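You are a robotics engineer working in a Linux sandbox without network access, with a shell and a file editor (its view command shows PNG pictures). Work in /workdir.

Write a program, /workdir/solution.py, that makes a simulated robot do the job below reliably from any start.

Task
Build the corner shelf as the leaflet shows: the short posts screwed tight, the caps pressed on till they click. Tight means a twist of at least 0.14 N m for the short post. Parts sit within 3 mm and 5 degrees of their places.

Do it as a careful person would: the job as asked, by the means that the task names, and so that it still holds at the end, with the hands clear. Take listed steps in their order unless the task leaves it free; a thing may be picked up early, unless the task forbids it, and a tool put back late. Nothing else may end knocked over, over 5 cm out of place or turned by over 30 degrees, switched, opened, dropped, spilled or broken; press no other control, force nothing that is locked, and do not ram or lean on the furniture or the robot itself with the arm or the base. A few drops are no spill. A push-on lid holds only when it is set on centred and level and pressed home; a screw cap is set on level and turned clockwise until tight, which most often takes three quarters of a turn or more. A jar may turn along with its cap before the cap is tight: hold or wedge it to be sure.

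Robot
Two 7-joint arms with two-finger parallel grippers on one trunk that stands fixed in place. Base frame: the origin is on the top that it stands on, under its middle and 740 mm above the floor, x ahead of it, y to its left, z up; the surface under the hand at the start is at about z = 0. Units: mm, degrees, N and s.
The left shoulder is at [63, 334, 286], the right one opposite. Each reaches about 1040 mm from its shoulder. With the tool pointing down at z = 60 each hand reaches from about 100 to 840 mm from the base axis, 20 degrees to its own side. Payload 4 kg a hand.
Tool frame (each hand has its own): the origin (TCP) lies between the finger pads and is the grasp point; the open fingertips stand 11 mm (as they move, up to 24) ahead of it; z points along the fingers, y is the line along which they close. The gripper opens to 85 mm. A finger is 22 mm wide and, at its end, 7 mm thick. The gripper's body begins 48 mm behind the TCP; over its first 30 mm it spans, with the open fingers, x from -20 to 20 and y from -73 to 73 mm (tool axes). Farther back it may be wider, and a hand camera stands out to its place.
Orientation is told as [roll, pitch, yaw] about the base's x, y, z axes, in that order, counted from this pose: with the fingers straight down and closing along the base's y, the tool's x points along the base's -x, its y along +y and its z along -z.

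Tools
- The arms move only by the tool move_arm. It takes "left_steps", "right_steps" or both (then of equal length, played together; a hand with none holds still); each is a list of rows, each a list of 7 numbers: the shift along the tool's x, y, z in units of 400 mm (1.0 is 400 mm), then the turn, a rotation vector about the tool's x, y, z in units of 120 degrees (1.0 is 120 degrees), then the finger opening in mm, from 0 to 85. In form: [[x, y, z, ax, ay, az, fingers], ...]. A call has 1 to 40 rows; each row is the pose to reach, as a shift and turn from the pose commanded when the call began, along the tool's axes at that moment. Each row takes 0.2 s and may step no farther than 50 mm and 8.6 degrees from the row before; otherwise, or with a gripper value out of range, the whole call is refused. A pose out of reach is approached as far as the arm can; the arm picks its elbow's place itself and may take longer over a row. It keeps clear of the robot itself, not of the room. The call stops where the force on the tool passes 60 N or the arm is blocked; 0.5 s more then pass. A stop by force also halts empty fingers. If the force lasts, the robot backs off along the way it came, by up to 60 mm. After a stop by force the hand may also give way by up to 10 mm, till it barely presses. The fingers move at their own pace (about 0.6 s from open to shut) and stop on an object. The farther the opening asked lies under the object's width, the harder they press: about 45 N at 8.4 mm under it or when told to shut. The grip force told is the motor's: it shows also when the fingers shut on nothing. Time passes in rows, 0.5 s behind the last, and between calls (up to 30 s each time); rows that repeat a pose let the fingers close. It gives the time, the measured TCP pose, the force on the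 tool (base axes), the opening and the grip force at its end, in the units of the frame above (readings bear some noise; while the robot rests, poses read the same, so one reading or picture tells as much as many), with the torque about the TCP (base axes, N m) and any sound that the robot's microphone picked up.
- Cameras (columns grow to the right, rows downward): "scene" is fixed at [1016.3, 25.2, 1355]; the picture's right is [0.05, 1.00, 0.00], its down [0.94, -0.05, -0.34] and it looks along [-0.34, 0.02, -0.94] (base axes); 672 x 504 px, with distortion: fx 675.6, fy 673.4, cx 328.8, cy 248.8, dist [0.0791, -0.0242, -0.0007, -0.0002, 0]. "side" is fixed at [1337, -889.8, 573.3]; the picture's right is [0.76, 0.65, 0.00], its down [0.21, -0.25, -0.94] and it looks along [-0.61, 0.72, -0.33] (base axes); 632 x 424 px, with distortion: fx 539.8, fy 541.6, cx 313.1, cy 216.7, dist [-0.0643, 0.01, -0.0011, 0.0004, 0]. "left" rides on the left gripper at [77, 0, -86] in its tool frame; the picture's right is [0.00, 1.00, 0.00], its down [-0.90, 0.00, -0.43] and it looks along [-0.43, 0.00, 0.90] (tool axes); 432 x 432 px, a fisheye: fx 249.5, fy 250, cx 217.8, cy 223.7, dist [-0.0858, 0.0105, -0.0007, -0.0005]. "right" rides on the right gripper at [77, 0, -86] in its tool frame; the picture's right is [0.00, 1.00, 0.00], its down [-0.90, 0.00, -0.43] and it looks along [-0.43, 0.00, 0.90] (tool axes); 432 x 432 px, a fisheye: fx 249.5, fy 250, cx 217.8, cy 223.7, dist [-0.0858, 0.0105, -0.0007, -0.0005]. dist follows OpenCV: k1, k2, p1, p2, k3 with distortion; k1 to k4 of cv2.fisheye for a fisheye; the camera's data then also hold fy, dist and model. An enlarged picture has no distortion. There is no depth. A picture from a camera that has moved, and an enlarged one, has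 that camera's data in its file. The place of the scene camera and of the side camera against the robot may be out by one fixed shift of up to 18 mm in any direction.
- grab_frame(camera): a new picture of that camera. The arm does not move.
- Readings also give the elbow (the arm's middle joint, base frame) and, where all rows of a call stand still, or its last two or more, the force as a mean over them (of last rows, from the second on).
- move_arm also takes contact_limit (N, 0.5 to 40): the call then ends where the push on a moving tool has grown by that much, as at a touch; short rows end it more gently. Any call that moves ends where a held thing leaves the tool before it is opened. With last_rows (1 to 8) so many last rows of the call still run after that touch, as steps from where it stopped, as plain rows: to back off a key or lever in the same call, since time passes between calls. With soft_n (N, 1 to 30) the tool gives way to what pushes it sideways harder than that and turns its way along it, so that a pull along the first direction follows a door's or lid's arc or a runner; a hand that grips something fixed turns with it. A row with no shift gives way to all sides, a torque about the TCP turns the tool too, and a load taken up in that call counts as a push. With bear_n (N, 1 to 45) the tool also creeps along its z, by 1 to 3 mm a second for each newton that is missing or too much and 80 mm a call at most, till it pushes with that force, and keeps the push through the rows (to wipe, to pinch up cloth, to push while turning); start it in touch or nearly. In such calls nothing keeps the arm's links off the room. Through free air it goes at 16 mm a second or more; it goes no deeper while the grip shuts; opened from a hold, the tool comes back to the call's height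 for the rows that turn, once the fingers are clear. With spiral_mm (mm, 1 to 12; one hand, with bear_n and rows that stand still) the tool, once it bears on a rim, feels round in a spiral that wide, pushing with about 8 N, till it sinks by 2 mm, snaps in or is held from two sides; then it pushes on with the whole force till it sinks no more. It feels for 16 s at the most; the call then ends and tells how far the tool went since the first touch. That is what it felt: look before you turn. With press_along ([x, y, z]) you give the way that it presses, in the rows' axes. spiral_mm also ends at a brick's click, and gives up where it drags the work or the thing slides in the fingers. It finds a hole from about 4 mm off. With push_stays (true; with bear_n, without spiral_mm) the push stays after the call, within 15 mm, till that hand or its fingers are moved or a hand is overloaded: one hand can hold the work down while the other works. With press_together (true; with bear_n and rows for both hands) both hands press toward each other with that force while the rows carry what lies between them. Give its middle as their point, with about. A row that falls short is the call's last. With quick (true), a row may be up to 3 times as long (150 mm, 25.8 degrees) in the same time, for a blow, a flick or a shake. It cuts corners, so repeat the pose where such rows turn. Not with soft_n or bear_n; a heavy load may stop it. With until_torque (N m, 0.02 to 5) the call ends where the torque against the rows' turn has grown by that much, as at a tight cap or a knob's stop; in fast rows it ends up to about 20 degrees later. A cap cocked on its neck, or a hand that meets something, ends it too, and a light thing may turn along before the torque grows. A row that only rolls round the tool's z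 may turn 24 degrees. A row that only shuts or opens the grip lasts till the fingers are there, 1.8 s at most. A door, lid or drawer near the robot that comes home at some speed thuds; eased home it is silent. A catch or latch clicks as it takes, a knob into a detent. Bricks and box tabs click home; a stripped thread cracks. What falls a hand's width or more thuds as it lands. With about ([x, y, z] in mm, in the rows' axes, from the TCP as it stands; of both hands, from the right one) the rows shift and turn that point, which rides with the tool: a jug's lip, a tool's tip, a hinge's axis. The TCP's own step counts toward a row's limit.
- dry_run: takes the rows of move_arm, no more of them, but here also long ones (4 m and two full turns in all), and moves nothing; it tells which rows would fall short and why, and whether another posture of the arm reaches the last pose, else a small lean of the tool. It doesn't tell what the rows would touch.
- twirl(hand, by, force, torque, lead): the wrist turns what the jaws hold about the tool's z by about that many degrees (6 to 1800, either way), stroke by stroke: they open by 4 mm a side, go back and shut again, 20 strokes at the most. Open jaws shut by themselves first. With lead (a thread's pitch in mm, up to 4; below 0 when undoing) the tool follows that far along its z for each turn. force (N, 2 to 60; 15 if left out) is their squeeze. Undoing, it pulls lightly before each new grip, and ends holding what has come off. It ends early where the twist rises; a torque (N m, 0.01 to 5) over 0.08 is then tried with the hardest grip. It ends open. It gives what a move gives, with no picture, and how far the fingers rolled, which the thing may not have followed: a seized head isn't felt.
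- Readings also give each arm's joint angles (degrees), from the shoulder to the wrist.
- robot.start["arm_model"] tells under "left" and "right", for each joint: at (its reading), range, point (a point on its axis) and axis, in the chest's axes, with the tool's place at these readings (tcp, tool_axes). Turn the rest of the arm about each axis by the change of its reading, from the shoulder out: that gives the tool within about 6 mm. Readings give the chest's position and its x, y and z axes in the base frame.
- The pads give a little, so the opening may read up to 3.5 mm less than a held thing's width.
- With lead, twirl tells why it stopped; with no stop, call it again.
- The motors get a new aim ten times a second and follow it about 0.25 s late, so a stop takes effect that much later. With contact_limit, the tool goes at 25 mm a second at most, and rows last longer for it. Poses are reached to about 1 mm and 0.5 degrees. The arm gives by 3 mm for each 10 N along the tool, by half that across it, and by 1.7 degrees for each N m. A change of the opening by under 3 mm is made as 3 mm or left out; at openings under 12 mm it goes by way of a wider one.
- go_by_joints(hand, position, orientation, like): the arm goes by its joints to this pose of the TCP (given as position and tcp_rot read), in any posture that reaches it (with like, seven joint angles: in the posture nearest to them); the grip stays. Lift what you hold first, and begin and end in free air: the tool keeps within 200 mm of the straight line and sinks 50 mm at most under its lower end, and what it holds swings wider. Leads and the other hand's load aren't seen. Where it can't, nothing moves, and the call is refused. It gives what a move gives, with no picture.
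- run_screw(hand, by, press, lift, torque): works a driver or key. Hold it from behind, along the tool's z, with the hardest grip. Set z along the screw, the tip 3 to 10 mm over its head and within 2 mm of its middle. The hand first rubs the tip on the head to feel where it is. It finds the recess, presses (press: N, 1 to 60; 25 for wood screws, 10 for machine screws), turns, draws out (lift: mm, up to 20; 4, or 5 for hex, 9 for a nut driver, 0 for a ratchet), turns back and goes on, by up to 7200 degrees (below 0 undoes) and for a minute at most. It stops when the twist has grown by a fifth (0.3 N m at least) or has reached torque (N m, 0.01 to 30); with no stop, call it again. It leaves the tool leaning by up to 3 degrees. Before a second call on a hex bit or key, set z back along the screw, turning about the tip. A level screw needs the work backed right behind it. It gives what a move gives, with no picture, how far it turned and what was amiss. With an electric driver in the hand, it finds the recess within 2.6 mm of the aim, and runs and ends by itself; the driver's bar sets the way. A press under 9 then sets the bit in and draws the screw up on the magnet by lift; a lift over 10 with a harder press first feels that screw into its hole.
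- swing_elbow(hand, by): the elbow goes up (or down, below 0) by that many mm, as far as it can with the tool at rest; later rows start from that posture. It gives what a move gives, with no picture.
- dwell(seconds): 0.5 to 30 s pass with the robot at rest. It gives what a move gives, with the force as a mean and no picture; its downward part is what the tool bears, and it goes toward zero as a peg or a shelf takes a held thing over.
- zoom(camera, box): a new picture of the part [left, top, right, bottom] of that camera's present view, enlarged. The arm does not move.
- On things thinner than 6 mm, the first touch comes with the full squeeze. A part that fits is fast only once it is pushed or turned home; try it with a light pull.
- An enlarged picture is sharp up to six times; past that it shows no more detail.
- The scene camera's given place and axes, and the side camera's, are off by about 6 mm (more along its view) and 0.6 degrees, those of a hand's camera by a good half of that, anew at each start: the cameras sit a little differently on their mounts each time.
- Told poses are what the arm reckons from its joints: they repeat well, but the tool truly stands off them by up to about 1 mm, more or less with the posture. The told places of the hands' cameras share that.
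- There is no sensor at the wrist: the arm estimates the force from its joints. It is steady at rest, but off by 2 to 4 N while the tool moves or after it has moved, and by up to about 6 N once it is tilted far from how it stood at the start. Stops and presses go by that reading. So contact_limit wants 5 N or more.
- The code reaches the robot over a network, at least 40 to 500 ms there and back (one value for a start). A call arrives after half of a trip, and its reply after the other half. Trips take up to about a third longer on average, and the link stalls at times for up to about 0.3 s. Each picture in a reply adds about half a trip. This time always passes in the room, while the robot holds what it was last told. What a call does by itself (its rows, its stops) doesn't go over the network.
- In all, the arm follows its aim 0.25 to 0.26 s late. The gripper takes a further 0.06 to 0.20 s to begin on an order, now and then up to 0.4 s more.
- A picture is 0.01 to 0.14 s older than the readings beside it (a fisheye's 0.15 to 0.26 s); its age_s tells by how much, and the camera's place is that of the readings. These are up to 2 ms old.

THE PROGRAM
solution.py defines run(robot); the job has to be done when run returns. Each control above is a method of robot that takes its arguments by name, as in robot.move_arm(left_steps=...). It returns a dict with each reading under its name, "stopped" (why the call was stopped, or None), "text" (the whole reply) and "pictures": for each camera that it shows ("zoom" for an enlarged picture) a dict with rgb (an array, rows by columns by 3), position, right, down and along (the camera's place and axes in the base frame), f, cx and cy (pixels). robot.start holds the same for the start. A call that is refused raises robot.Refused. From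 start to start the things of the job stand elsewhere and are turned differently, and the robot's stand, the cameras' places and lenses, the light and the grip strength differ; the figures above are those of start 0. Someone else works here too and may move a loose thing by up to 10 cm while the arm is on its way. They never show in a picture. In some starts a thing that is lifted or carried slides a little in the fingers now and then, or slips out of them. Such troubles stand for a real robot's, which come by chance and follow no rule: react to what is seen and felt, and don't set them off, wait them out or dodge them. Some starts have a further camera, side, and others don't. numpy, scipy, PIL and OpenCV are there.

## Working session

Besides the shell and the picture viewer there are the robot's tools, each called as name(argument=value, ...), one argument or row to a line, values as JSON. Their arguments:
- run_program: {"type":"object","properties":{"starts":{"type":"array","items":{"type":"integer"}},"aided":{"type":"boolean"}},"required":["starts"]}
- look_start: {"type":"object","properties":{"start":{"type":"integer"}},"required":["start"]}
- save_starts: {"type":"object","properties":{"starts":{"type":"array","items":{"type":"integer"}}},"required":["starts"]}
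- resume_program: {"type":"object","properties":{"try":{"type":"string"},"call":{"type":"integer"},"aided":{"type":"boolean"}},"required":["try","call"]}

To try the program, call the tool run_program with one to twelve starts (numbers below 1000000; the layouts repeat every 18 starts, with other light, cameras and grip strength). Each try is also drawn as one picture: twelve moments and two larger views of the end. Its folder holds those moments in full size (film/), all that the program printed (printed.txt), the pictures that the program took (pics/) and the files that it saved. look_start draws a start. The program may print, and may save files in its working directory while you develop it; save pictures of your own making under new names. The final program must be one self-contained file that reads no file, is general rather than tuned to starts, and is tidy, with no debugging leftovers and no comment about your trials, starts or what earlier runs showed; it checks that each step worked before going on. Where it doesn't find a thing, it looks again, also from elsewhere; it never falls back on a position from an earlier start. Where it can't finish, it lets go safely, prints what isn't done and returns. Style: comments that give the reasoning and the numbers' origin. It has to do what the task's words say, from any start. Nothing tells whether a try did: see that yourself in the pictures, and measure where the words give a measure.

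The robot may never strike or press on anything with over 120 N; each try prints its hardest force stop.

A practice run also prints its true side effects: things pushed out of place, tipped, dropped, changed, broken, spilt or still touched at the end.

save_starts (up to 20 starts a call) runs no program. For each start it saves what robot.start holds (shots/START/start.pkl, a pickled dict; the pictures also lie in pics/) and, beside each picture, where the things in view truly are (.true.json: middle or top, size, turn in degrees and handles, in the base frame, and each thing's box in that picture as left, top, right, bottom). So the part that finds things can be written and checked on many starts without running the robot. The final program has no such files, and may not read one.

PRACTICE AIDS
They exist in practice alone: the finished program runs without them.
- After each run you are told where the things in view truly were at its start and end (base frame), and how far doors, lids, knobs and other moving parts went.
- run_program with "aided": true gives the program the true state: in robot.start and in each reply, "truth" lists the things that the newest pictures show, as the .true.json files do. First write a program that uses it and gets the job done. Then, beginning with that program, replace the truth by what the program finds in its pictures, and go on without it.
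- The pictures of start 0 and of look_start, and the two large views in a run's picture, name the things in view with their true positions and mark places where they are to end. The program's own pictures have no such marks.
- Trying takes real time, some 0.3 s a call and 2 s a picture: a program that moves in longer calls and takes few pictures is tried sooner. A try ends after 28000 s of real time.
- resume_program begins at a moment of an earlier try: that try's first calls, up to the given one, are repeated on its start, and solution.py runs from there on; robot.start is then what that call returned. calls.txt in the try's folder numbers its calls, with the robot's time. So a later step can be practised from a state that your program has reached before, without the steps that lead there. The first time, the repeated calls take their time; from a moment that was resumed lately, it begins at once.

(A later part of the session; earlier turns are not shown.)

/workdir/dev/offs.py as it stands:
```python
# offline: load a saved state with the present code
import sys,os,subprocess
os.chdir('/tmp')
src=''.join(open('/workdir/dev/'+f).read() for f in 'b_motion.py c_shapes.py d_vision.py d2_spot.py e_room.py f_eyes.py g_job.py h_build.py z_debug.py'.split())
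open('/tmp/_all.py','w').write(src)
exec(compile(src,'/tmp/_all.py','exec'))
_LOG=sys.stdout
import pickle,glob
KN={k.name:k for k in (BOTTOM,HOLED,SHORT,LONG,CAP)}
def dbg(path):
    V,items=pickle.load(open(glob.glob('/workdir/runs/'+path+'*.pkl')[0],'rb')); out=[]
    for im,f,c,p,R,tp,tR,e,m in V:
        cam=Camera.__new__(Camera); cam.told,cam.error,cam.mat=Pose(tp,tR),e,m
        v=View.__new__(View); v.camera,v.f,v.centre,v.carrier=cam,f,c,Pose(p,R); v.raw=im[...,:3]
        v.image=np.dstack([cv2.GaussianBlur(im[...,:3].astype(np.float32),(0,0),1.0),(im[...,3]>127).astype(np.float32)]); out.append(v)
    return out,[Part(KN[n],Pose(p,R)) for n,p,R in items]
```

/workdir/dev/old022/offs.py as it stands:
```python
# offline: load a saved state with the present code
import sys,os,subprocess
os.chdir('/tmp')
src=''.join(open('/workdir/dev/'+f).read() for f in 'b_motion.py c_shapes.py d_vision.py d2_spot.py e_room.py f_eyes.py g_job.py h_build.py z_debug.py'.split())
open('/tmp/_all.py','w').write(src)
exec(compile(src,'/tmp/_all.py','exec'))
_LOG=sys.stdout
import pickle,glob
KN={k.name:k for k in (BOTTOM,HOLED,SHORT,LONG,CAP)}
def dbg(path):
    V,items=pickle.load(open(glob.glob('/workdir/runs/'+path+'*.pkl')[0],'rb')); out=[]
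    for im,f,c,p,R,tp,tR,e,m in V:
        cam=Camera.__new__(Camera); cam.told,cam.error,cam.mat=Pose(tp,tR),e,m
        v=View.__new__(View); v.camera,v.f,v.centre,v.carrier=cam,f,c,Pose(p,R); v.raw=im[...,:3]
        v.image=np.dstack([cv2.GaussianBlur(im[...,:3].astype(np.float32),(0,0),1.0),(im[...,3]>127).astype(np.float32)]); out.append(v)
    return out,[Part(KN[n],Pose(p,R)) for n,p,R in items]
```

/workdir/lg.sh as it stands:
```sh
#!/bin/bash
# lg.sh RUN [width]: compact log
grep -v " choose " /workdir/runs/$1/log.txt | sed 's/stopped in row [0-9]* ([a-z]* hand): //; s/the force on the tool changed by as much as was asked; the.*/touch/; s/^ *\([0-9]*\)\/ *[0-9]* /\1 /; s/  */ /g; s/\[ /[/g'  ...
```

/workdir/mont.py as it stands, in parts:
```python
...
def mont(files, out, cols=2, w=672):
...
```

run_program(
  starts=[100,101,102,103,104,105,106,107,108,109,110,111],
  aided=true,
)

```text
start 100: the program ran to its end; ended at 1804 s after 840 calls; force stops 0; side effects: none; picture: runs/026_start100/film.png
truly, at the start (base frame, mm): holed tier middle [450.0, -240.0, 53.0], turned 90.0 degrees; holed tier middle [450.0, 270.0, 53.0], turned 90.0 degrees; long post middle [600.0, 220.0, 72.0], turned 90.0 degrees; long post middle [600.0, 285.0, 72.0], turned 90.0 degrees; long post middle [600.0, 350.0, 72.0], turned 90.0 degrees; short post middle [594.0, -373.0, 27.0], turned -82.0 degrees; post cap middle [537.0, -215.0, 24.0], turned 107.0 degrees; short post middle [619.0, -126.0, 27.0], turned -75.0 degrees; post cap middle [545.0, -148.0, 24.0], turned 47.0 degrees; short post middle [629.0, -47.0, 27.0], turned 125.0 degrees; post cap middle [642.0, 197.0, 24.0], turned -67.0 degrees; studded bottom tier middle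 [450.0, 15.0, 32.0], turned 90.0 degrees; corner shelf leaflet middle [210.0, 15.0, 133.0], turned 90.0 degrees; corner shelf kit board middle [495.0, 15.0, 20.0], turned 90.0 degrees
truly, at the end (base frame, mm): holed tier middle [451.0, 15.0, 219.0], turned 89.0 degrees; holed tier middle [452.0, 15.0, 115.0], turned 89.0 degrees; long post middle [393.0, 72.0, 168.0], turned 60.0 degrees; long post middle [506.0, -45.0, 168.0], turned 53.0 degrees; long post middle [391.0, -44.0, 168.0], turned 56.0 degrees; short post middle [391.0, -43.0, 80.0], turned -23.0 degrees; post cap middle [506.0, -45.0, 225.0], turned 71.0 degrees; short post middle [506.0, -45.0, 80.0], turned -90.0 degrees; post cap middle [393.0, 72.0, 225.0], turned -47.0 degrees; short post middle [393.0, 72.0, 80.0], turned -39.0 degrees; post cap middle [391.0, -44.0, 225.0], turned -33.0 degrees; seat cover middle [288.0, 619.0, 58.0], its own corners [[418.0, 736.0, 59.0], [170.0, 741.0, 59.0], [163.0, 509.0, 59.0], [411.0, 504.0, 59.0]], 100% lying open; stool seat board middle [290.0, 620.0, 49.0], turned 180.0 degrees
truly, parts that move: first panel cam turns from 0 (shut) to 170 (open) degrees: -0 at the start, -0 to -0 on the way, -0 at the end; island right top drawer slides from 0 (shut) to 351 (open) mm: 0 at the start, 0 to 0 on the way, 0 at the end

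start 101: the program ran to its end; ended at 1161 s after 507 calls; force stops 0; side effects: none; picture: runs/026_start101/film.png
truly, at the start (base frame, mm): holed tier middle [450.0, -190.0, 53.0], turned 90.0 degrees; holed tier middle [450.0, 320.0, 53.0], turned 90.0 degrees; long post middle [600.0, 270.0, 72.0], turned 90.0 degrees; long post middle [600.0, 335.0, 72.0], turned 90.0 degrees; long post middle [600.0, 400.0, 72.0], turned 90.0 degrees; short post middle [688.0, 19.0, 12.0], turned 7.0 degrees; post cap middle [613.0, -59.0, 24.0], turned -44.0 degrees; short post middle [537.0, -329.0, 27.0], turned -7.0 degrees; post cap middle [549.0, 296.0, 24.0], turned -165.0 degrees; short post middle [655.0, -284.0, 27.0], turned -55.0 degrees; post cap middle [673.0, -47.0, 9.0], turned 150.0 degrees; studded bottom tier middle [450.0, 65.0, 32.0], turned 90.0 degrees; corner shelf kit board middle [495.0, 65.0, 20.0], turned 90.0 degrees; corner shelf leaflet middle [191.0, 61.0, 133.0], turned 89.0 degrees
truly, at the end (base frame, mm): holed tier middle [450.0, -190.0, 53.0], turned 90.0 degrees; holed tier middle [450.0, 320.0, 53.0], turned 90.0 degrees; long post middle [600.0, 270.0, 72.0], turned 90.0 degrees; long post middle [600.0, 335.0, 72.0], turned 90.0 degrees; long post middle [600.0, 400.0, 72.0], turned 90.0 degrees; short post middle [392.0, 122.0, 80.0], turned 90.0 degrees; post cap middle [613.0, -59.0, 24.0], turned -44.0 degrees; short post middle [507.0, 6.0, 80.0], turned -104.0 degrees; post cap middle [549.0, 296.0, 24.0], turned -165.0 degrees; short post middle [392.0, 7.0, 80.0], turned -39.0 degrees; post cap middle [673.0, -47.0, 9.0], turned 150.0 degrees; seat cover middle [288.0, 669.0, 58.0], its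 own corners [[418.0, 786.0, 59.0], [170.0, 791.0, 59.0], [163.0, 559.0, 59.0], [411.0, 554.0, 59.0]], 100% lying open; stool seat board middle [290.0, 670.0, 49.0], turned 180.0 degrees
truly, parts that move: island right top drawer slides from 0 (shut) to 351 (open) mm: 0 at the start, 0 to 0 on the way, 0 at the end
Not done: holed tier, long post, long post, long post, holed tier, cap, cap, cap. Last trouble: the bottom tier does not lie as it should

start 102: the program ran to its end; ended at 1630 s after 823 calls; force stops 0; side effects: none; picture: runs/026_start102/film.png
truly, at the start (base frame, mm): holed tier middle [400.0, -240.0, 53.0], turned 90.0 degrees; holed tier middle [400.0, 270.0, 53.0], turned 90.0 degrees; long post middle [550.0, 220.0, 72.0], turned 90.0 degrees; long post middle [550.0, 285.0, 72.0], turned 90.0 degrees; long post middle [550.0, 350.0, 72.0], turned 90.0 degrees; short post middle [404.0, -110.0, 27.0], turned 112.0 degrees; post cap middle [628.0, 241.0, 9.0], turned -75.0 degrees; short post middle [632.0, -341.0, 15.0], turned 60.0 degrees; post cap middle [532.0, -186.0, 24.0], turned -140.0 degrees; short post middle [581.0, -92.0, 27.0], turned -56.0 degrees; post cap middle [446.0, -132.0, 24.0], turned 2.0 degrees; studded bottom tier middle [400.0, 15.0, 32.0], turned 90.0 degrees; corner shelf kit board middle [445.0, 15.0, 20.0], turned 90.0 degrees; corner shelf leaflet middle [160.0, 15.0, 133.0], turned 90.0 degrees
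truly, at the end (base frame, mm): holed tier middle [399.0, 14.0, 219.0], turned 91.0 degrees; holed tier middle [399.0, 15.0, 115.0], turned 90.0 degrees; long post middle [340.0, 70.0, 168.0], turned 62.0 degrees; long post middle [456.0, -45.0, 168.0], turned 50.0 degrees; long post middle [341.0, -46.0, 168.0], turned 56.0 degrees; short post middle [340.0, 70.0, 80.0], turned -75.0 degrees; post cap middle [341.0, -46.0, 225.0], turned 151.0 degrees; short post middle [341.0, -45.0, 80.0], turned -16.0 degrees; post cap middle [456.0, -45.0, 225.0], turned 166.0 degrees; short post middle [456.0, -45.0, 80.0], turned -81.0 degrees; post cap middle [340.0, 70.0, 225.0], turned -103.0 degrees; seat cover middle [238.0, 619.0, 58.0], its own corners [[368.0, 736.0, 59.0], [120.0, 741.0, 59.0], [113.0, 509.0, 59.0], [361.0, 504.0, 59.0]], 100% lying open; stool seat board middle [240.0, 620.0, 49.0], turned 180.0 degrees
truly, parts that move: island right top drawer slides from 0 (shut) to 351 (open) mm: 0 at the start, 0 to 0 on the way, 0 at the end

start 103: the program ran to its end; ended at 1607 s after 971 calls; force stops 0; side effects: none; picture: runs/026_start103/film.png
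truly, at the start (base frame, mm): holed tier middle [450.0, -190.0, 53.0], turned 90.0 degrees; holed tier middle [450.0, 320.0, 53.0], turned 90.0 degrees; long post middle [600.0, 270.0, 72.0], turned 90.0 degrees; long post middle [600.0, 335.0, 72.0], turned 90.0 degrees; long post middle [600.0, 400.0, 72.0], turned 90.0 degrees; short post middle [535.0, -322.0, 27.0], turned -158.0 degrees; post cap middle [683.0, -130.0, 9.0], turned -172.0 degrees; short post middle [635.0, 30.0, 27.0], turned 81.0 degrees; post cap middle [638.0, -254.0, 24.0], turned 24.0 degrees; short post middle [590.0, -363.0, 12.0], turned 15.0 degrees; post cap middle [574.0, -164.0, 24.0], turned 29.0 degrees; studded bottom tier middle [450.0, 65.0, 32.0], turned 90.0 degrees; corner shelf kit board middle [495.0, 65.0, 20.0], turned 90.0 degrees; corner shelf leaflet middle [185.0, 45.0, 133.0], turned 88.0 degrees
truly, at the end (base frame, mm): holed tier middle [452.0, 65.0, 115.0], turned 89.0 degrees; holed tier middle [451.0, 66.0, 219.0], turned 89.0 degrees; long post middle [506.0, 6.0, 168.0], turned 52.0 degrees; long post middle [393.0, 122.0, 168.0], turned 157.0 degrees; long post middle [392.0, 7.0, 168.0], turned 52.0 degrees; short post middle [393.0, 122.0, 80.0], turned 45.0 degrees; post cap middle [506.0, 6.0, 225.0], turned 120.0 degrees; short post middle [392.0, 7.0, 80.0], turned 30.0 degrees; post cap middle [392.0, 7.0, 225.0], turned 120.0 degrees; short post middle [507.0, 6.0, 80.0], turned -100.0 degrees; post cap middle [393.0, 122.0, 225.0], turned -57.0 degrees; seat cover middle [289.0, 669.0, 58.0], its own corners [[418.0, 786.0, 59.0], [170.0, 791.0, 59.0], [163.0, 558.0, 59.0], [411.0, 554.0, 59.0]], 100% lying open; stool seat board middle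 [290.0, 670.0, 49.0], turned 180.0 degrees
truly, parts that move: first panel cam turns from 0 (shut) to 170 (open) degrees: -0 at the start, -0 to -0 on the way, -0 at the end; island right top drawer slides from 0 (shut) to 351 (open) mm: 0 at the start, 0 to 0 on the way, 0 at the end

start 104: the program ran to its end; ended at 756 s after 452 calls; force stops 0; side effects: none; picture: runs/026_start104/film.png
truly, at the start (base frame, mm): holed tier middle [450.0, -190.0, 53.0], turned 90.0 degrees; holed tier middle [450.0, 320.0, 53.0], turned 90.0 degrees; long post middle [600.0, 270.0, 72.0], turned 90.0 degrees; long post middle [600.0, 335.0, 72.0], turned 90.0 degrees; long post middle [600.0, 400.0, 72.0], turned 90.0 degrees; short post middle [641.0, -308.0, 27.0], turned 149.0 degrees; post cap middle [685.0, -191.0, 9.0], turned 24.0 degrees; short post middle [576.0, -166.0, 27.0], turned 48.0 degrees; post cap middle [569.0, 165.0, 24.0], turned 7.0 degrees; short post middle [550.0, -321.0, 27.0], turned 113.0 degrees; post cap middle [616.0, 174.0, 24.0], turned 81.0 degrees; seat cover middle [289.0, 669.0, 58.0], its own corners [[418.0, 786.0, 59.0], [170.0, 791.0, 59.0], [163.0, 558.0, 59.0], [411.0, 554.0, 59.0]], 100% lying open; stool seat board middle [290.0, 670.0, 49.0], turned 180.0 degrees; cordless stapler middle [322.0, 940.0, 67.0], turned -177.0 degrees; cordless stapler trigger middle [320.0, 921.0, 67.0], slid to -0.0 (shut 0.0, open 7.0); corner shelf leaflet middle [168.0, 21.0, 133.0], turned 89.0 degrees
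truly, at the end (base frame, mm): holed tier middle [450.0, -190.0, 53.0], turned 90.0 degrees; holed tier middle [450.0, 320.0, 53.0], turned 90.0 degrees; long post middle [600.0, 270.0, 72.0], turned 90.0 degrees; long post middle [600.0, 335.0, 72.0], turned 90.0 degrees; long post middle [600.0, 400.0, 72.0], turned 90.0 degrees; short post middle [641.0, -308.0, 27.0], turned 149.0 degrees; post cap middle [685.0, -191.0, 9.0], turned 24.0 degrees; short post middle [576.0, -166.0, 27.0], turned 48.0 degrees; post cap middle [569.0, 165.0, 24.0], turned 7.0 degrees; short post middle [550.0, -321.0, 27.0], turned 113.0 degrees; post cap middle [616.0, 174.0, 24.0], turned 81.0 degrees; seat cover middle [289.0, 669.0, 58.0], its own corners [[418.0, 786.0, 59.0], [170.0, 791.0, 59.0], [163.0, 558.0, 59.0], [411.0, 554.0, 59.0]], 100% lying open; stool seat board middle [290.0, 670.0, 49.0], turned 180.0 degrees
truly, parts that move: cordless stapler trigger slides from 0 (shut) to 7 (open) mm: -0 at the start, -0 to -0 on the way, -0 at the end; cordless stapler pack release tab turns from 0 (shut) to 10 (open) degrees: -0 at the start, -0 to -0 on the way, -0 at the end
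Not done: bottom tier, short post, short post, short post, holed tier, long post, long post, long post, holed tier, cap, cap, cap. Last trouble: the right hand did not get to its goal

start 105: the program ran to its end; ended at 1612 s after 839 calls; force stops 0; side effects: none; picture: runs/026_start105/film.png
truly, at the start (base frame, mm): holed tier middle [450.0, -190.0, 53.0], turned 90.0 degrees; holed tier middle [450.0, 320.0, 53.0], turned 90.0 degrees; long post middle [600.0, 270.0, 72.0], turned 90.0 degrees; long post middle [600.0, 335.0, 72.0], turned 90.0 degrees; long post middle [600.0, 400.0, 72.0], turned 90.0 degrees; short post middle [565.0, -267.0, 27.0], turned 47.0 degrees; post cap middle [579.0, 20.0, 24.0], turned 166.0 degrees; short post middle [568.0, -381.0, 12.0], turned -87.0 degrees; post cap middle [697.0, 53.0, 9.0], turned -101.0 degrees; short post middle [629.0, -139.0, 27.0], turned -129.0 degrees; post cap middle [641.0, 152.0, 24.0], turned 6.0 degrees; studded bottom tier middle [450.0, 65.0, 32.0], turned 90.0 degrees; corner shelf kit board middle [495.0, 65.0, 20.0], turned 90.0 degrees; corner shelf leaflet middle [195.0, 55.0, 133.0], turned 89.0 degrees; seat cover middle [289.0, 669.0, 58.0], its own corners [[418.0, 786.0, 59.0], [170.0, 791.0, 59.0], [163.0, 558.0, 59.0], [411.0, 554.0, 59.0]], 100% lying open; stool seat board middle [290.0, 670.0, 49.0], turned 180.0 degrees
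truly, at the end (base frame, mm): holed tier middle [450.0, 65.0, 219.0], turned 91.0 degrees; holed tier middle [450.0, 66.0, 115.0], turned 91.0 degrees; long post middle [390.0, 121.0, 168.0], turned 68.0 degrees; long post middle [506.0, 7.0, 168.0], turned 45.0 degrees; long post middle [392.0, 7.0, 168.0], turned 48.0 degrees; short post middle [390.0, 122.0, 80.0], turned -74.0 degrees; post cap middle [390.0, 121.0, 225.0], turned -3.0 degrees; short post middle [391.0, 7.0, 80.0], turned 167.0 degrees; post cap middle [392.0, 7.0, 225.0], turned -138.0 degrees; short post middle [506.0, 7.0, 80.0], turned -98.0 degrees; post cap middle [506.0, 7.0, 225.0], turned 83.0 degrees; seat cover middle [289.0, 669.0, 58.0], its own corners [[418.0, 786.0, 59.0], [170.0, 791.0, 59.0], [163.0, 558.0, 59.0], [411.0, 554.0, 59.0]], 100% lying open; stool seat board middle [290.0, 670.0, 49.0], turned 180.0 degrees
truly, parts that move: island right top drawer slides from 0 (shut) to 351 (open) mm: 0 at the start, 0 to 0 on the way, 0 at the end; first panel cam turns from 0 (shut) to 170 (open) degrees: -0 at the start, -0 to -0 on the way, -0 at the end

start 106: the program ran to its end; ended at 1740 s after 786 calls; force stops 0; side effects: none; picture: runs/026_start106/film.png
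truly, at the start (base frame, mm): holed tier middle [450.0, -190.0, 53.0], turned 90.0 degrees; holed tier middle [450.0, 320.0, 53.0], turned 90.0 degrees; long post middle [600.0, 270.0, 72.0], turned 90.0 degrees; long post middle [600.0, 335.0, 72.0], turned 90.0 degrees; long post middle [600.0, 400.0, 72.0], turned 90.0 degrees; short post middle [640.0, -58.0, 27.0], turned -119.0 degrees; post cap middle [548.0, -104.0, 24.0], turned 96.0 degrees; short post middle [564.0, 32.0, 27.0], turned 155.0 degrees; post cap middle [498.0, -123.0, 24.0], turned 64.0 degrees; short post middle [694.0, 77.0, 12.0], turned -24.0 degrees; post cap middle [484.0, 428.0, 24.0], turned 40.0 degrees; studded bottom tier middle [450.0, 65.0, 32.0], turned 90.0 degrees; corner shelf kit board middle [495.0, 65.0, 20.0], turned 90.0 degrees; corner shelf leaflet middle [190.0, 53.0, 133.0], turned 89.0 degrees; seat cover middle [289.0, 669.0, 58.0], its own corners [[418.0, 786.0, 59.0], [170.0, 791.0, 59.0], [163.0, 558.0, 59.0], [411.0, 554.0, 59.0]], 100% lying open; stool seat board middle [290.0, 670.0, 49.0], turned 180.0 degrees
truly, at the end (base frame, mm): holed tier middle [450.0, 63.0, 219.0], turned 90.0 degrees; holed tier middle [450.0, 63.0, 115.0], turned 90.0 degrees; long post middle [390.0, 119.0, 168.0], turned 58.0 degrees; long post middle [390.0, 4.0, 168.0], turned 54.0 degrees; long post middle [505.0, 4.0, 168.0], turned 47.0 degrees; short post middle [390.0, 5.0, 80.0], turned -29.0 degrees; post cap middle [505.0, 4.0, 225.0], turned 123.0 degrees; short post middle [391.0, 120.0, 80.0], turned 60.0 degrees; post cap middle [390.0, 4.0, 225.0], turned 117.0 degrees; short post middle [505.0, 5.0, 80.0], turned -164.0 degrees; post cap middle [390.0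, 119.0, 225.0], turned -45.0 degrees; seat cover middle [289.0, 669.0, 58.0], its own corners [[418.0, 786.0, 59.0], [170.0, 791.0, 59.0], [163.0, 558.0, 59.0], [411.0, 554.0, 59.0]], 100% lying open; stool seat board middle [290.0, 670.0, 49.0], turned 180.0 degrees
truly, parts that move: island right top drawer slides from 0 (shut) to 351 (open) mm: 0 at the start, 0 to 0 on the way, 0 at the end

start 107: the program ran to its end; ended at 1373 s after 796 calls; force stops 0; side effects: none; picture: runs/026_start107/film.png
truly, at the start (base frame, mm): holed tier middle [450.0, -190.0, 53.0], turned 90.0 degrees; holed tier middle [450.0, 320.0, 53.0], turned 90.0 degrees; long post middle [600.0, 270.0, 72.0], turned 90.0 degrees; long post middle [600.0, 335.0, 72.0], turned 90.0 degrees; long post middle [600.0, 400.0, 72.0], turned 90.0 degrees; short post middle [582.0, 18.0, 27.0], turned -168.0 degrees; post cap middle [545.0, -132.0, 24.0], turned 6.0 degrees; short post middle [685.0, -319.0, 15.0], turned -55.0 degrees; post cap middle [576.0, -69.0, 24.0], turned 124.0 degrees; short post middle [646.0, -31.0, 27.0], turned 131.0 degrees; post cap middle [548.0, 426.0, 24.0], turned 163.0 degrees; studded bottom tier middle [450.0, 65.0, 32.0], turned 90.0 degrees; corner shelf leaflet middle [200.0, 62.0, 133.0], turned 91.0 degrees; corner shelf kit board middle [495.0, 65.0, 20.0], turned 90.0 degrees; seat cover middle [288.0, 669.0, 58.0], its own corners [[418.0, 786.0, 59.0], [170.0, 791.0, 59.0], [163.0, 559.0, 59.0], [411.0, 554.0, 59.0]], 100% lying open; stool seat board middle [290.0, 670.0, 49.0], turned 180.0 degrees
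truly, at the end (base frame, mm): holed tier middle [450.0, 65.0, 219.0], turned 90.0 degrees; holed tier middle [451.0, 64.0, 115.0], turned 90.0 degrees; long post middle [391.0, 121.0, 168.0], turned 61.0 degrees; long post middle [506.0, 6.0, 168.0], turned 47.0 degrees; long post middle [391.0, 6.0, 168.0], turned 44.0 degrees; short post middle [391.0, 121.0, 80.0], turned 45.0 degrees; post cap middle [506.0, 6.0, 225.0], turned 32.0 degrees; short post middle [391.0, 6.0, 80.0], turned -45.0 degrees; post cap middle [391.0, 121.0, 225.0], turned -72.0 degrees; short post middle [506.0, 5.0, 80.0], turned -105.0 degrees; post cap middle [391.0, 6.0, 225.0], turned 134.0 degrees; seat cover middle [288.0, 669.0, 58.0], its own corners [[418.0, 786.0, 59.0], [170.0, 791.0, 59.0], [163.0, 559.0, 59.0], [411.0, 554.0, 59.0]], 100% lying open; stool seat board middle [290.0, 670.0, 49.0], turned 180.0 degrees
truly, parts that move: island right top drawer slides from 0 (shut) to 351 (open) mm: 0 at the start, 0 to 0 on the way, 0 at the end

start 108: the program ran to its end; ended at 1618 s after 915 calls; force stops 0; side effects: none; picture: runs/026_start108/film.png
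truly, at the start (base frame, mm): holed tier middle [450.0, -190.0, 53.0], turned 90.0 degrees; holed tier middle [450.0, 320.0, 53.0], turned 90.0 degrees; long post middle [600.0, 270.0, 72.0], turned 90.0 degrees; long post middle [600.0, 335.0, 72.0], turned 90.0 degrees; long post middle [600.0, 400.0, 72.0], turned 90.0 degrees; short post middle [465.0, -302.0, 27.0], turned 127.0 degrees; post cap middle [628.0, 197.0, 24.0], turned -46.0 degrees; short post middle [533.0, -339.0, 27.0], turned -96.0 degrees; post cap middle [566.0, 90.0, 24.0], turned 53.0 degrees; short post middle [659.0, -60.0, 27.0], turned 14.0 degrees; post cap middle [474.0, 190.0, 24.0], turned 154.0 degrees; studded bottom tier middle [450.0, 65.0, 32.0], turned 90.0 degrees; corner shelf kit board middle [495.0, 65.0, 20.0], turned 90.0 degrees; corner shelf leaflet middle [198.0, 64.0, 133.0], turned 89.0 degrees
truly, at the end (base frame, mm): holed tier middle [449.0, 64.0, 219.0], turned 90.0 degrees; holed tier middle [449.0, 65.0, 115.0], turned 90.0 degrees; long post middle [390.0, 121.0, 168.0], turned 65.0 degrees; long post middle [505.0, 5.0, 168.0], turned 48.0 degrees; long post middle [389.0, 6.0, 168.0], turned 48.0 degrees; short post middle [390.0, 121.0, 80.0], turned 16.0 degrees; post cap middle [389.0, 6.0, 225.0], turned -29.0 degrees; short post middle [505.0, 6.0, 80.0], turned -68.0 degrees; post cap middle [390.0, 121.0, 225.0], turned 148.0 degrees; short post middle [390.0, 6.0, 80.0], turned -19.0 degrees; post cap middle [505.0, 5.0, 225.0], turned -134.0 degrees; seat cover middle [288.0, 669.0, 58.0], its own corners [[418.0, 786.0, 59.0], [170.0, 791.0, 59.0], [163.0, 559.0, 59.0], [411.0, 554.0, 59.0]], 100% lying open; stool seat board middle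 [290.0, 670.0, 49.0], turned 180.0 degrees
truly, parts that move: island right top drawer slides from 0 (shut) to 351 (open) mm: 0 at the start, 0 to 0 on the way, 0 at the end

start 109: the program ran to its end; ended at 1441 s after 802 calls; force stops 0; side effects: none; picture: runs/026_start109/film.png
truly, at the start (base frame, mm): holed tier middle [450.0, -190.0, 53.0], turned 90.0 degrees; holed tier middle [450.0, 320.0, 53.0], turned 90.0 degrees; long post middle [600.0, 270.0, 72.0], turned 90.0 degrees; long post middle [600.0, 335.0, 72.0], turned 90.0 degrees; long post middle [600.0, 400.0, 72.0], turned 90.0 degrees; short post middle [585.0, -126.0, 27.0], turned 118.0 degrees; post cap middle [479.0, 201.0, 24.0], turned -59.0 degrees; short post middle [650.0, -136.0, 27.0], turned 171.0 degrees; post cap middle [674.0, -55.0, 9.0], turned -153.0 degrees; short post middle [484.0, -326.0, 27.0], turned 88.0 degrees; post cap middle [491.0, -123.0, 24.0], turned 125.0 degrees; studded bottom tier middle [450.0, 65.0, 32.0], turned 90.0 degrees; corner shelf kit board middle [495.0, 65.0, 20.0], turned 90.0 degrees; corner shelf leaflet middle [183.0, 60.0, 133.0], turned 90.0 degrees
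truly, at the end (base frame, mm): holed tier middle [451.0, 66.0, 219.0], turned 90.0 degrees; holed tier middle [451.0, 67.0, 115.0], turned 90.0 degrees; long post middle [506.0, 7.0, 168.0], turned 54.0 degrees; long post middle [391.0, 7.0, 168.0], turned 51.0 degrees; long post middle [392.0, 122.0, 168.0], turned 54.0 degrees; short post middle [391.0, 7.0, 80.0], turned -44.0 degrees; post cap middle [506.0, 7.0, 225.0], turned 152.0 degrees; short post middle [506.0, 7.0, 80.0], turned -45.0 degrees; post cap middle [392.0, 122.0, 225.0], turned 29.0 degrees; short post middle [391.0, 122.0, 80.0], turned -86.0 degrees; post cap middle [391.0, 7.0, 225.0], turned 179.0 degrees; seat cover middle [288.0, 669.0, 58.0], its own corners [[418.0, 786.0, 59.0], [170.0, 791.0, 59.0], [163.0, 559.0, 59.0], [411.0, 554.0, 59.0]], 100% lying open; stool seat board middle [290.0, 670.0, 49.0], turned 180.0 degrees
truly, parts that move: first panel cam turns from 0 (shut) to 170 (open) degrees: -0 at the start, -0 to -0 on the way, -0 at the end; island right top drawer slides from 0 (shut) to 351 (open) mm: 0 at the start, 0 to 0 on the way, 0 at the end

start 110: the program ran to its end; ended at 1449 s after 802 calls; force stops 0; side effects: none; picture: runs/026_start110/film.png
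truly, at the start (base frame, mm): holed tier middle [450.0, -190.0, 53.0], turned 90.0 degrees; holed tier middle [450.0, 320.0, 53.0], turned 90.0 degrees; long post middle [600.0, 270.0, 72.0], turned 90.0 degrees; long post middle [600.0, 335.0, 72.0], turned 90.0 degrees; long post middle [600.0, 400.0, 72.0], turned 90.0 degrees; short post middle [692.0, -137.0, 15.0], turned -43.0 degrees; post cap middle [609.0, 212.0, 24.0], turned 17.0 degrees; short post middle [538.0, -51.0, 27.0], turned 163.0 degrees; post cap middle [479.0, -64.0, 24.0], turned 116.0 degrees; short post middle [599.0, -332.0, 27.0], turned 98.0 degrees; post cap middle [515.0, 178.0, 24.0], turned 90.0 degrees; studded bottom tier middle [450.0, 65.0, 32.0], turned 90.0 degrees; corner shelf leaflet middle [178.0, 63.0, 133.0], turned 90.0 degrees; corner shelf kit board middle [495.0, 65.0, 20.0], turned 90.0 degrees
truly, at the end (base frame, mm): holed tier middle [452.0, 65.0, 219.0], turned 90.0 degrees; holed tier middle [453.0, 65.0, 115.0], turned 90.0 degrees; long post middle [507.0, 6.0, 168.0], turned 54.0 degrees; long post middle [393.0, 121.0, 168.0], turned 55.0 degrees; long post middle [392.0, 6.0, 168.0], turned 42.0 degrees; short post middle [393.0, 121.0, 80.0], turned -39.0 degrees; post cap middle [507.0, 6.0, 225.0], turned 77.0 degrees; short post middle [507.0, 6.0, 80.0], turned -73.0 degrees; post cap middle [393.0, 121.0, 225.0], turned 14.0 degrees; short post middle [392.0, 6.0, 80.0], turned -22.0 degrees; post cap middle [392.0, 6.0, 225.0], turned -121.0 degrees; seat cover middle [289.0, 669.0, 58.0], its own corners [[418.0, 786.0, 59.0], [170.0, 791.0, 59.0], [163.0, 558.0, 59.0], [411.0, 554.0, 59.0]], 100% lying open; stool seat board middle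 [290.0, 670.0, 49.0], turned 180.0 degrees
truly, parts that move: first panel cam turns from 0 (shut) to 170 (open) degrees: -0 at the start, -0 to -0 on the way, -0 at the end; island right top drawer slides from 0 (shut) to 351 (open) mm: 0 at the start, 0 to 0 on the way, 0 at the end

start 111: the program ran to its end; ended at 1567 s after 879 calls; force stops 0; side effects: none; picture: runs/026_start111/film.png
truly, at the start (base frame, mm): holed tier middle [450.0, -190.0, 53.0], turned 90.0 degrees; holed tier middle [450.0, 320.0, 53.0], turned 90.0 degrees; long post middle [600.0, 270.0, 72.0], turned 90.0 degrees; long post middle [600.0, 335.0, 72.0], turned 90.0 degrees; long post middle [600.0, 400.0, 72.0], turned 90.0 degrees; short post middle [594.0, 53.0, 27.0], turned -137.0 degrees; post cap middle [682.0, 86.0, 9.0], turned 13.0 degrees; short post middle [520.0, -325.0, 27.0], turned -135.0 degrees; post cap middle [675.0, 329.0, 9.0], turned 130.0 degrees; short post middle [624.0, -363.0, 18.0], turned -59.0 degrees; post cap middle [524.0, 414.0, 24.0], turned -75.0 degrees; corner shelf leaflet middle [184.0, 53.0, 133.0], turned 92.0 degrees; studded bottom tier middle [450.0, 65.0, 32.0], turned 90.0 degrees; corner shelf kit board middle [495.0, 65.0, 20.0], turned 90.0 degrees; seat cover middle [289.0, 669.0, 58.0], its own corners [[418.0, 786.0, 59.0], [170.0, 791.0, 59.0], [163.0, 558.0, 59.0], [411.0, 554.0, 59.0]], 100% lying open; stool seat board middle [290.0, 670.0, 49.0], turned 180.0 degrees
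truly, at the end (base frame, mm): holed tier middle [449.0, 64.0, 219.0], turned 90.0 degrees; holed tier middle [448.0, 65.0, 115.0], turned 90.0 degrees; long post middle [390.0, 121.0, 168.0], turned 70.0 degrees; long post middle [505.0, 5.0, 168.0], turned 49.0 degrees; long post middle [390.0, 6.0, 168.0], turned 55.0 degrees; short post middle [505.0, 6.0, 80.0], turned -75.0 degrees; post cap middle [390.0, 121.0, 225.0], turned -5.0 degrees; short post middle [390.0, 6.0, 80.0], turned -16.0 degrees; post cap middle [390.0, 6.0, 225.0], turned 147.0 degrees; short post middle [390.0, 121.0, 80.0], turned -6.0 degrees; post cap middle [505.0, 5.0, 225.0], turned -30.0 degrees; seat cover middle [289.0, 669.0, 58.0], its own corners [[418.0, 786.0, 59.0], [170.0, 791.0, 59.0], [163.0, 558.0, 59.0], [411.0, 554.0, 59.0]], 100% lying open; stool seat board middle [290.0, 670.0, 49.0], turned 180.0 degrees
truly, parts that move: island right top drawer slides from 0 (shut) to 351 (open) mm: 0 at the start, 0 to 0 on the way, 0 at the end
```

```bash
cd /workdir; grep -H TROUBLE runs/026_*/log.txt | sed 's/runs.026_//; s/log.txt//; s/  */ /g' | cut -c1-170; echo; ./lg.sh 026_start104 200 | head -30; echo; ./lg.sh 026_start101 200 | grep -E "review|calibr|square|approach .*B" | head -20
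```

```text
start100/: 1332/1842 TROUBLE Mishap('the right hand was stopped on its way: stopped in row 12 (right hand): the held thing left the tool; the commanded pose is now the me
start101/: 1004/1377 TROUBLE Mishap('a bottom tier is no longer where it was') 
start101/: 1033/1412 TROUBLE Mishap('the bottom tier does not lie as it should') 
start101/: 1062/1443 TROUBLE Mishap('the bottom tier does not lie as it should') 
start101/: 1090/1469 TROUBLE Mishap('the bottom tier does not lie as it should') 
start101/: 1118/1494 TROUBLE Mishap('the bottom tier does not lie as it should') 
start101/: 1147/1521 TROUBLE Mishap('the bottom tier does not lie as it should') 
start103/: 1056/1515 TROUBLE Mishap('the left hand was stopped on its way: stopped in row 10 (left hand): the held thing left the tool; the commanded pose is now the meas
start103/: 1416/2025 TROUBLE Mishap('no cap is to be seen') 
start103/: 1470/2101 TROUBLE Mishap('a cap is no longer where it was') 
start104/: 122/ 106 TROUBLE Mishap('the right hand did not get to its goal') 
start104/: 247/ 223 TROUBLE Mishap('the right hand did not get to its goal') 
start104/: 369/ 327 TROUBLE Mishap('the right hand did not get to its goal') 
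start104/: 492/ 436 TROUBLE Mishap('the right hand did not get to its goal') 
start104/: 615/ 556 TROUBLE Mishap('the right hand did not get to its goal') 
start104/: 739/ 670 TROUBLE Mishap('the right hand did not get to its goal') 
start105/: 1371/1964 TROUBLE Mishap('no cap is to be seen') 
start108/: 1396/2019 TROUBLE Mishap('a cap is no longer where it was') 
start111/: 36/ 30 TROUBLE Mishap('the right hand did not get to its goal') 
start111/: 70/ 58 TROUBLE Mishap('the right hand did not get to its goal') 
start111/: 104/ 93 TROUBLE Mishap('the right hand did not get to its goal') 

8 jump [P[450. -450. 390.] lean0 cam-0] => None [-16.2 12.9 1.2 76.5 0. 90.6 17.6] (5s)
19 jump [P[450. 450. 390.] lean0 cam-0] => None [-17.2 12.9 0. 76.4 0.1 90.7 17. ] (6s)
63 calibrate [right, P[358.5 -22.1 30. ] lean180 cam1] => True (array([365.2, -20.1, 22.9]), array([-2. , -2. , -2.5, 0.1, 0. , -0.4])) (36s)
102 calibrate [left, P[358.5 -22.1 30. ] lean180 cam1] => False (array([355.9, -22.3, 23. ]), array([2. , 0.1, 5.8, -0.1, -0.3, 0.3])) (37s)
102 NOREACH right 24 P[364.7 319.1 211.3] lean0 cam-90 [-9.1 12.8 11.2 76.7 -2.6 90.8 20. ] right hand would fall short: row 23, 24 (row 23: joint 4 at its end (1 is at the shoulder); short by 8.0 mm 
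102 NOREACH right 39 P[364.7 319.1 211.3] lean0 cam-90 [-9.1 12.8 11.2 76.7 -2.6 90.8 20. ] right hand would fall short: row 35, 36, 37, 38, 39 (row 35: joint 7 at its end (1 is at the shoulder); shor
114 jump [P[303.6 187.3 400. ] lean0 cam-90] => None [70.1 40.9 20. 30.1 -13.8 110.2 -149.4] (7s)
114 NOREACH right 11 P[364.7 319.1 211.3] lean0 cam-90 [70.1 40.9 20. 30.1 -13.8 110.2 -149.4] right hand would fall short: row 10, 11 (row 10: joint 4 at its end (1 is at the shoulder); short by 8.0 
114 NOREACH right 51 P[364.7 319.1 211.3] lean0 cam-90 [70.1 40.9 20. 30.1 -13.8 110.2 -149.4] right hand would fall short: row 5, 6, 7, 8, 9, 10, 11, 12, 13, 14, 15, 16, 25, 26 (row 5: joint 6, 7 at 
118 play right {} 11 goal [364.7 319.1 211.3] at [356.7 301.4 210.8] F [-1.3 -2.4 -1.4] w 85.2 T [3. -2.2 -0.5] stop: | right hand out of reach, approached as far as the arm can: row 10 (row 10: joint
118 NOREACH right 5 P[364.7 319.1 211.3] lean0 cam-90 [65.4 69. 18.1 5.1 -17.7 105.9 -153.9] right hand would fall short: row 4, 5 (row 4: joint 4 at its end (1 is at the shoulder); short by 8.0 mm an
118 NOREACH right 51 P[364.7 319.1 211.3] lean0 cam-90 [65.4 69. 18.1 5.1 -17.7 105.9 -153.9] right hand would fall short: row 4, 5, 6, 7, 8, 9, 10, 11, 12, 13, 14, 15, 16, 25, 26 (row 4: joint 7 at i
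122 play right {} 5 goal [364.7 319.1 211.3] at [356.3 301.2 211.2] F [0.3 0. -1.8] w 85.2 T [-0.1 0.3 0.1] stop: | right hand out of reach, approached as far as the arm can: row 4 (row 4: joint 4 at 
122 calibrate [right, P[350.3 234.7 30. ] lean180 cam-1] => RAISED (18s)
122 set_up [] => RAISED (106s)
122 TROUBLE Mishap('the right hand did not get to its goal') 
126 play right {} 4 goal [356.3 301. 256.2] at [355.9 299.2 219.9] F [0.3 0.2 -2.2] w 85.2 T [-0.8 1.6 -0.2] stop: | right hand out of reach, approached as far as the arm can: row 2 (row 2: joint 4 at
128 play right {} 4 goal [356.3 301. 256.2] at [355.6 299.1 225.6] F [-0.3 0.1 -2.6] w 85.2 T [-0.5 0.1 -2. ] stop: | right hand out of reach, approached as far as the arm can: row 2 (row 2: joint 4 a
140 jump [P[450. -450. 390.] lean0 cam-0] => None [-16.5 13. 1.1 76.3 -0.2 90.9 17.7] (1s)
142 jump [P[450. 450. 390.] lean0 cam-0] => None [-14.8 12.9 3.5 76.5 -0.9 90.8 18. ] (1s)
187 calibrate [right, P[358.6 -22.2 30. ] lean180 cam1] => True (array([365.1, -20.1, 22.9]), array([-2.2, -2.5, -2.5, -0. , 0.1, -0.4])) (38s)
227 calibrate [left, P[358.6 -22.2 30. ] lean180 cam1] => False (array([356.1, -21.8, 23. ]), array([2.2, 1.2, 6.5, -0. , -0.3, 0.1])) (37s)
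227 NOREACH right 24 P[364.3 319.7 211.5] lean0 cam-90 [-5.9 12.8 15.1 76.9 -3.3 90.8 20.5] right hand would fall short: row 23, 24 (row 23: joint 4 at its end (1 is at the shoulder); short by 8.0 mm 
227 NOREACH right 39 P[364.3 319.7 211.5] lean0 cam-90 [-5.9 12.8 15.1 76.9 -3.3 90.8 20.5] right hand would fall short: row 35, 36, 37, 38, 39 (row 35: joint 7 at its end (1 is at the shoulder); shor
239 jump [P[303.3 187.4 400. ] lean0 cam-90] => None [70.9 41.2 22.9 29.8 -15.8 110.7 -148.9] (8s)
239 NOREACH right 11 P[364.3 319.7 211.5] lean0 cam-90 [70.9 41.2 22.9 29.8 -15.8 110.7 -148.9] right hand would fall short: row 10, 11 (row 10: joint 4 at its end (1 is at the shoulder); short by 8.0
239 NOREACH right 51 P[364.3 319.7 211.5] lean0 cam-90 [70.9 41.2 22.9 29.8 -15.8 110.7 -148.9] right hand would fall short: row 5, 6, 7, 8, 9, 10, 11, 12, 13, 14, 15, 16, 25, 26 (row 5: joint 6, 7 at
244 play right {} 11 goal [364.3 319.7 211.5] at [356.2 302.3 211.8] F [-0.6 -1.5 0. ] w 85.2 T [2.7 -1.4 -0.2] stop: | right hand out of reach, approached as far as the arm can: row 10 (row 10: joint
244 NOREACH right 5 P[364.3 319.7 211.5] lean0 cam-90 [65.5 69.4 21.6 4. -21.1 106.6 -154. ] right hand would fall short: row 4, 5 (row 4: joint 4 at its end (1 is at the shoulder); short by 8.0 mm an
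244 NOREACH right 51 P[364.3 319.7 211.5] lean0 cam-90 [65.5 69.4 21.6 4. -21.1 106.6 -154. ] right hand would fall short: row 4, 5, 6, 7, 8, 9, 10, 11, 12, 13, 14, 15, 16, 25, 26 (row 4: joint 7 at i

61 calibrate [right, P[377.6 -285.6 30. ] lean180 cam0] => False (array([365.3, -274.1, 23.1]), array([2.1, -5.5, 14. , 0.4, -0.3, 0.3])) (38s)
103 calibrate [right, P[378. -26. 30.] lean180 cam-1] => True (array([365.9, -19.2, 22.8]), array([-1. , -1.9, 3.9, 0.3, 0.2, 0.3])) (38s)
141 calibrate [left, P[378. -26. 30.] lean180 cam-1] => True (array([365.2, -20.6, 22.8]), array([2.1, 0.8, -1.8, -0. , -0.2, 0.1])) (34s)
534 review [right] => None s0.75[390.9 6.9 38. ] b0.60[368. -19.5 22.1] s0.60[392.7 7. 31.4] s0.00 s0.00 #18 (13s)
755 review [right] => None s0.80[508.1 10. 38.5] b0.73[364.5 -17.5 22. ] s0.70[390.2 8.8 32.7] s0.32[504.9 8.9 32.5] s0.01 #23 (14s)
990 review [left] => None s0.90[389.7 120.8 38. ] b0.53[365. -15.5 21.6] s0.55[391.5 6.3 31.9] s0.52[507.9 5.3 32.8] s0.78[393. 121.3 31.7] #28 (14s)
1004 approach [left, B[437.8 55.7 31.8] t0 b-1, P[368.3 56.4 58.7] lean0 cam89, 19.00] => RAISED #29 (14s)
1004 square_up [] => RAISED (14s)
1033 review [left] => RAISED #31 (14s)
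1062 review [left] => RAISED #33 (15s)
1090 review [left] => RAISED #35 (12s)
1118 review [left] => RAISED #37 (12s)
1147 review [left] => RAISED #39 (12s)
```

```bash
cd /workdir && ls runs/026_start104/pics | head -8; ls runs/026_start101/dbg | grep review.jpg; cat mont.py
```

```text
000_left.json
000_left.png
000_right.json
000_right.png
000_scene.json
000_scene.png
000_side.json
000_side.png
018_review.jpg
023_review.jpg
028_review.jpg
031_review.jpg
033_review.jpg
035_review.jpg
037_review.jpg
039_review.jpg
import sys, cv2, numpy as np
def mont(files, out, cols=2, w=672):
    ims=[]
    for f in files:
        im=cv2.imread(f) if isinstance(f,str) else f
        h=int(im.shape[0]*w/im.shape[1]); im=cv2.resize(im,(w,h),interpolation=cv2.INTER_AREA if w<im.shape[1] else cv2.INTER_CUBIC)
        if isinstance(f,str): cv2.putText(im,'/'.join(f.split('/')[-3:]).replace('/pics','').replace('.png',''),(3,12),0,0.4,(0,255,255),1)
        ims.append(im)
    H=max(i.shape[0] for i in ims)
    ims=[np.pad(i,((0,H-i.shape[0]),(0,0),(0,0))) for i in ims]
    while len(ims)%cols: ims.append(np.zeros_like(ims[0]))
    cv2.imwrite(out,np.vstack([np.hstack(ims[i:i+cols]) for i in range(0,len(ims),cols)]))
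if __name__=='__main__':
    mont(sys.argv[4:],sys.argv[1],int(sys.argv[2]),int(sys.argv[3]))
```

```bash
cd /workdir && cat > /tmp/t4.py <<'E'
exec(open('/workdir/dev/offs.py').read())
V,parts=dbg('026_start101/dbg/031_review'); print(len(V))
ims=[v.raw[...,::-1] for v in V[-6:]]
V2,_=dbg('026_start101/dbg/029'); ims2=[v.raw[...,::-1] for v in V2[-3:]]
import sys; sys.path.insert(0,'/workdir'); from mont import mont
pics=sorted(glob.glob('/workdir/runs/026_start104/pics/*zoom*.png')); print(pics[:16])
mont([np.ascontiguousarray(i) for i in ims+ims2]+[cv2.imread(p) for p in pics[7:13]],'/tmp/m.png',5,260)
E
python3 /tmp/t4.py; ./lg.sh 026_start111 200 | grep -E "calibrate|set_up|TROUBLE" | head -20
```

```text
6
['/workdir/runs/026_start104/pics/007_zoom.png', '/workdir/runs/026_start104/pics/012_zoom.png', '/workdir/runs/026_start104/pics/017_zoom.png', '/workdir/runs/026_start104/pics/022_zoom.png', '/workdir/runs/026_start104/pics/027_zoom.png', '/workdir/runs/026_start104/pics/031_zoom.png', '/workdir/runs/026_start104/pics/037_zoom.png', '/workdir/runs/026_start104/pics/045_zoom.png', '/workdir/runs/026_start104/pics/049_zoom.png', '/workdir/runs/026_start104/pics/055_zoom.png', '/workdir/runs/026_start104/pics/060_zoom.png', '/workdir/runs/026_start104/pics/064_zoom.png', '/workdir/runs/026_start104/pics/069_zoom.png', '/workdir/runs/026_start104/pics/100_zoom.png', '/workdir/runs/026_start104/pics/105_zoom.png', '/workdir/runs/026_start104/pics/110_zoom.png']
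36 calibrate [right, P[381.7 221.8 30. ] lean180 cam-1] => RAISED (14s)
36 set_up [] => RAISED (29s)
36 TROUBLE Mishap('the right hand did not get to its goal') 
70 calibrate [right, P[381.6 221.9 30. ] lean180 cam-1] => RAISED (15s)
70 set_up [] => RAISED (20s)
70 TROUBLE Mishap('the right hand did not get to its goal') 
104 calibrate [right, P[381.6 221.9 30. ] lean180 cam-1] => RAISED (19s)
104 set_up [] => RAISED (25s)
104 TROUBLE Mishap('the right hand did not get to its goal') 
157 calibrate [right, P[385.9 -32.7 30. ] lean180 cam1] => True (array([364.9, -20.7, 23. ]), array([1.8, -0.8, 6. , -0.4, 0.1, 0.2])) (33s)
188 calibrate [left, P[385.9 -32.7 30. ] lean180 cam1] => True (array([364.3, -20.5, 23. ]), array([0.8, -3.5, -2.4, -0.1, -0.4, 0.3])) (29s)
188 set_up [] => None #1 (74s)
```

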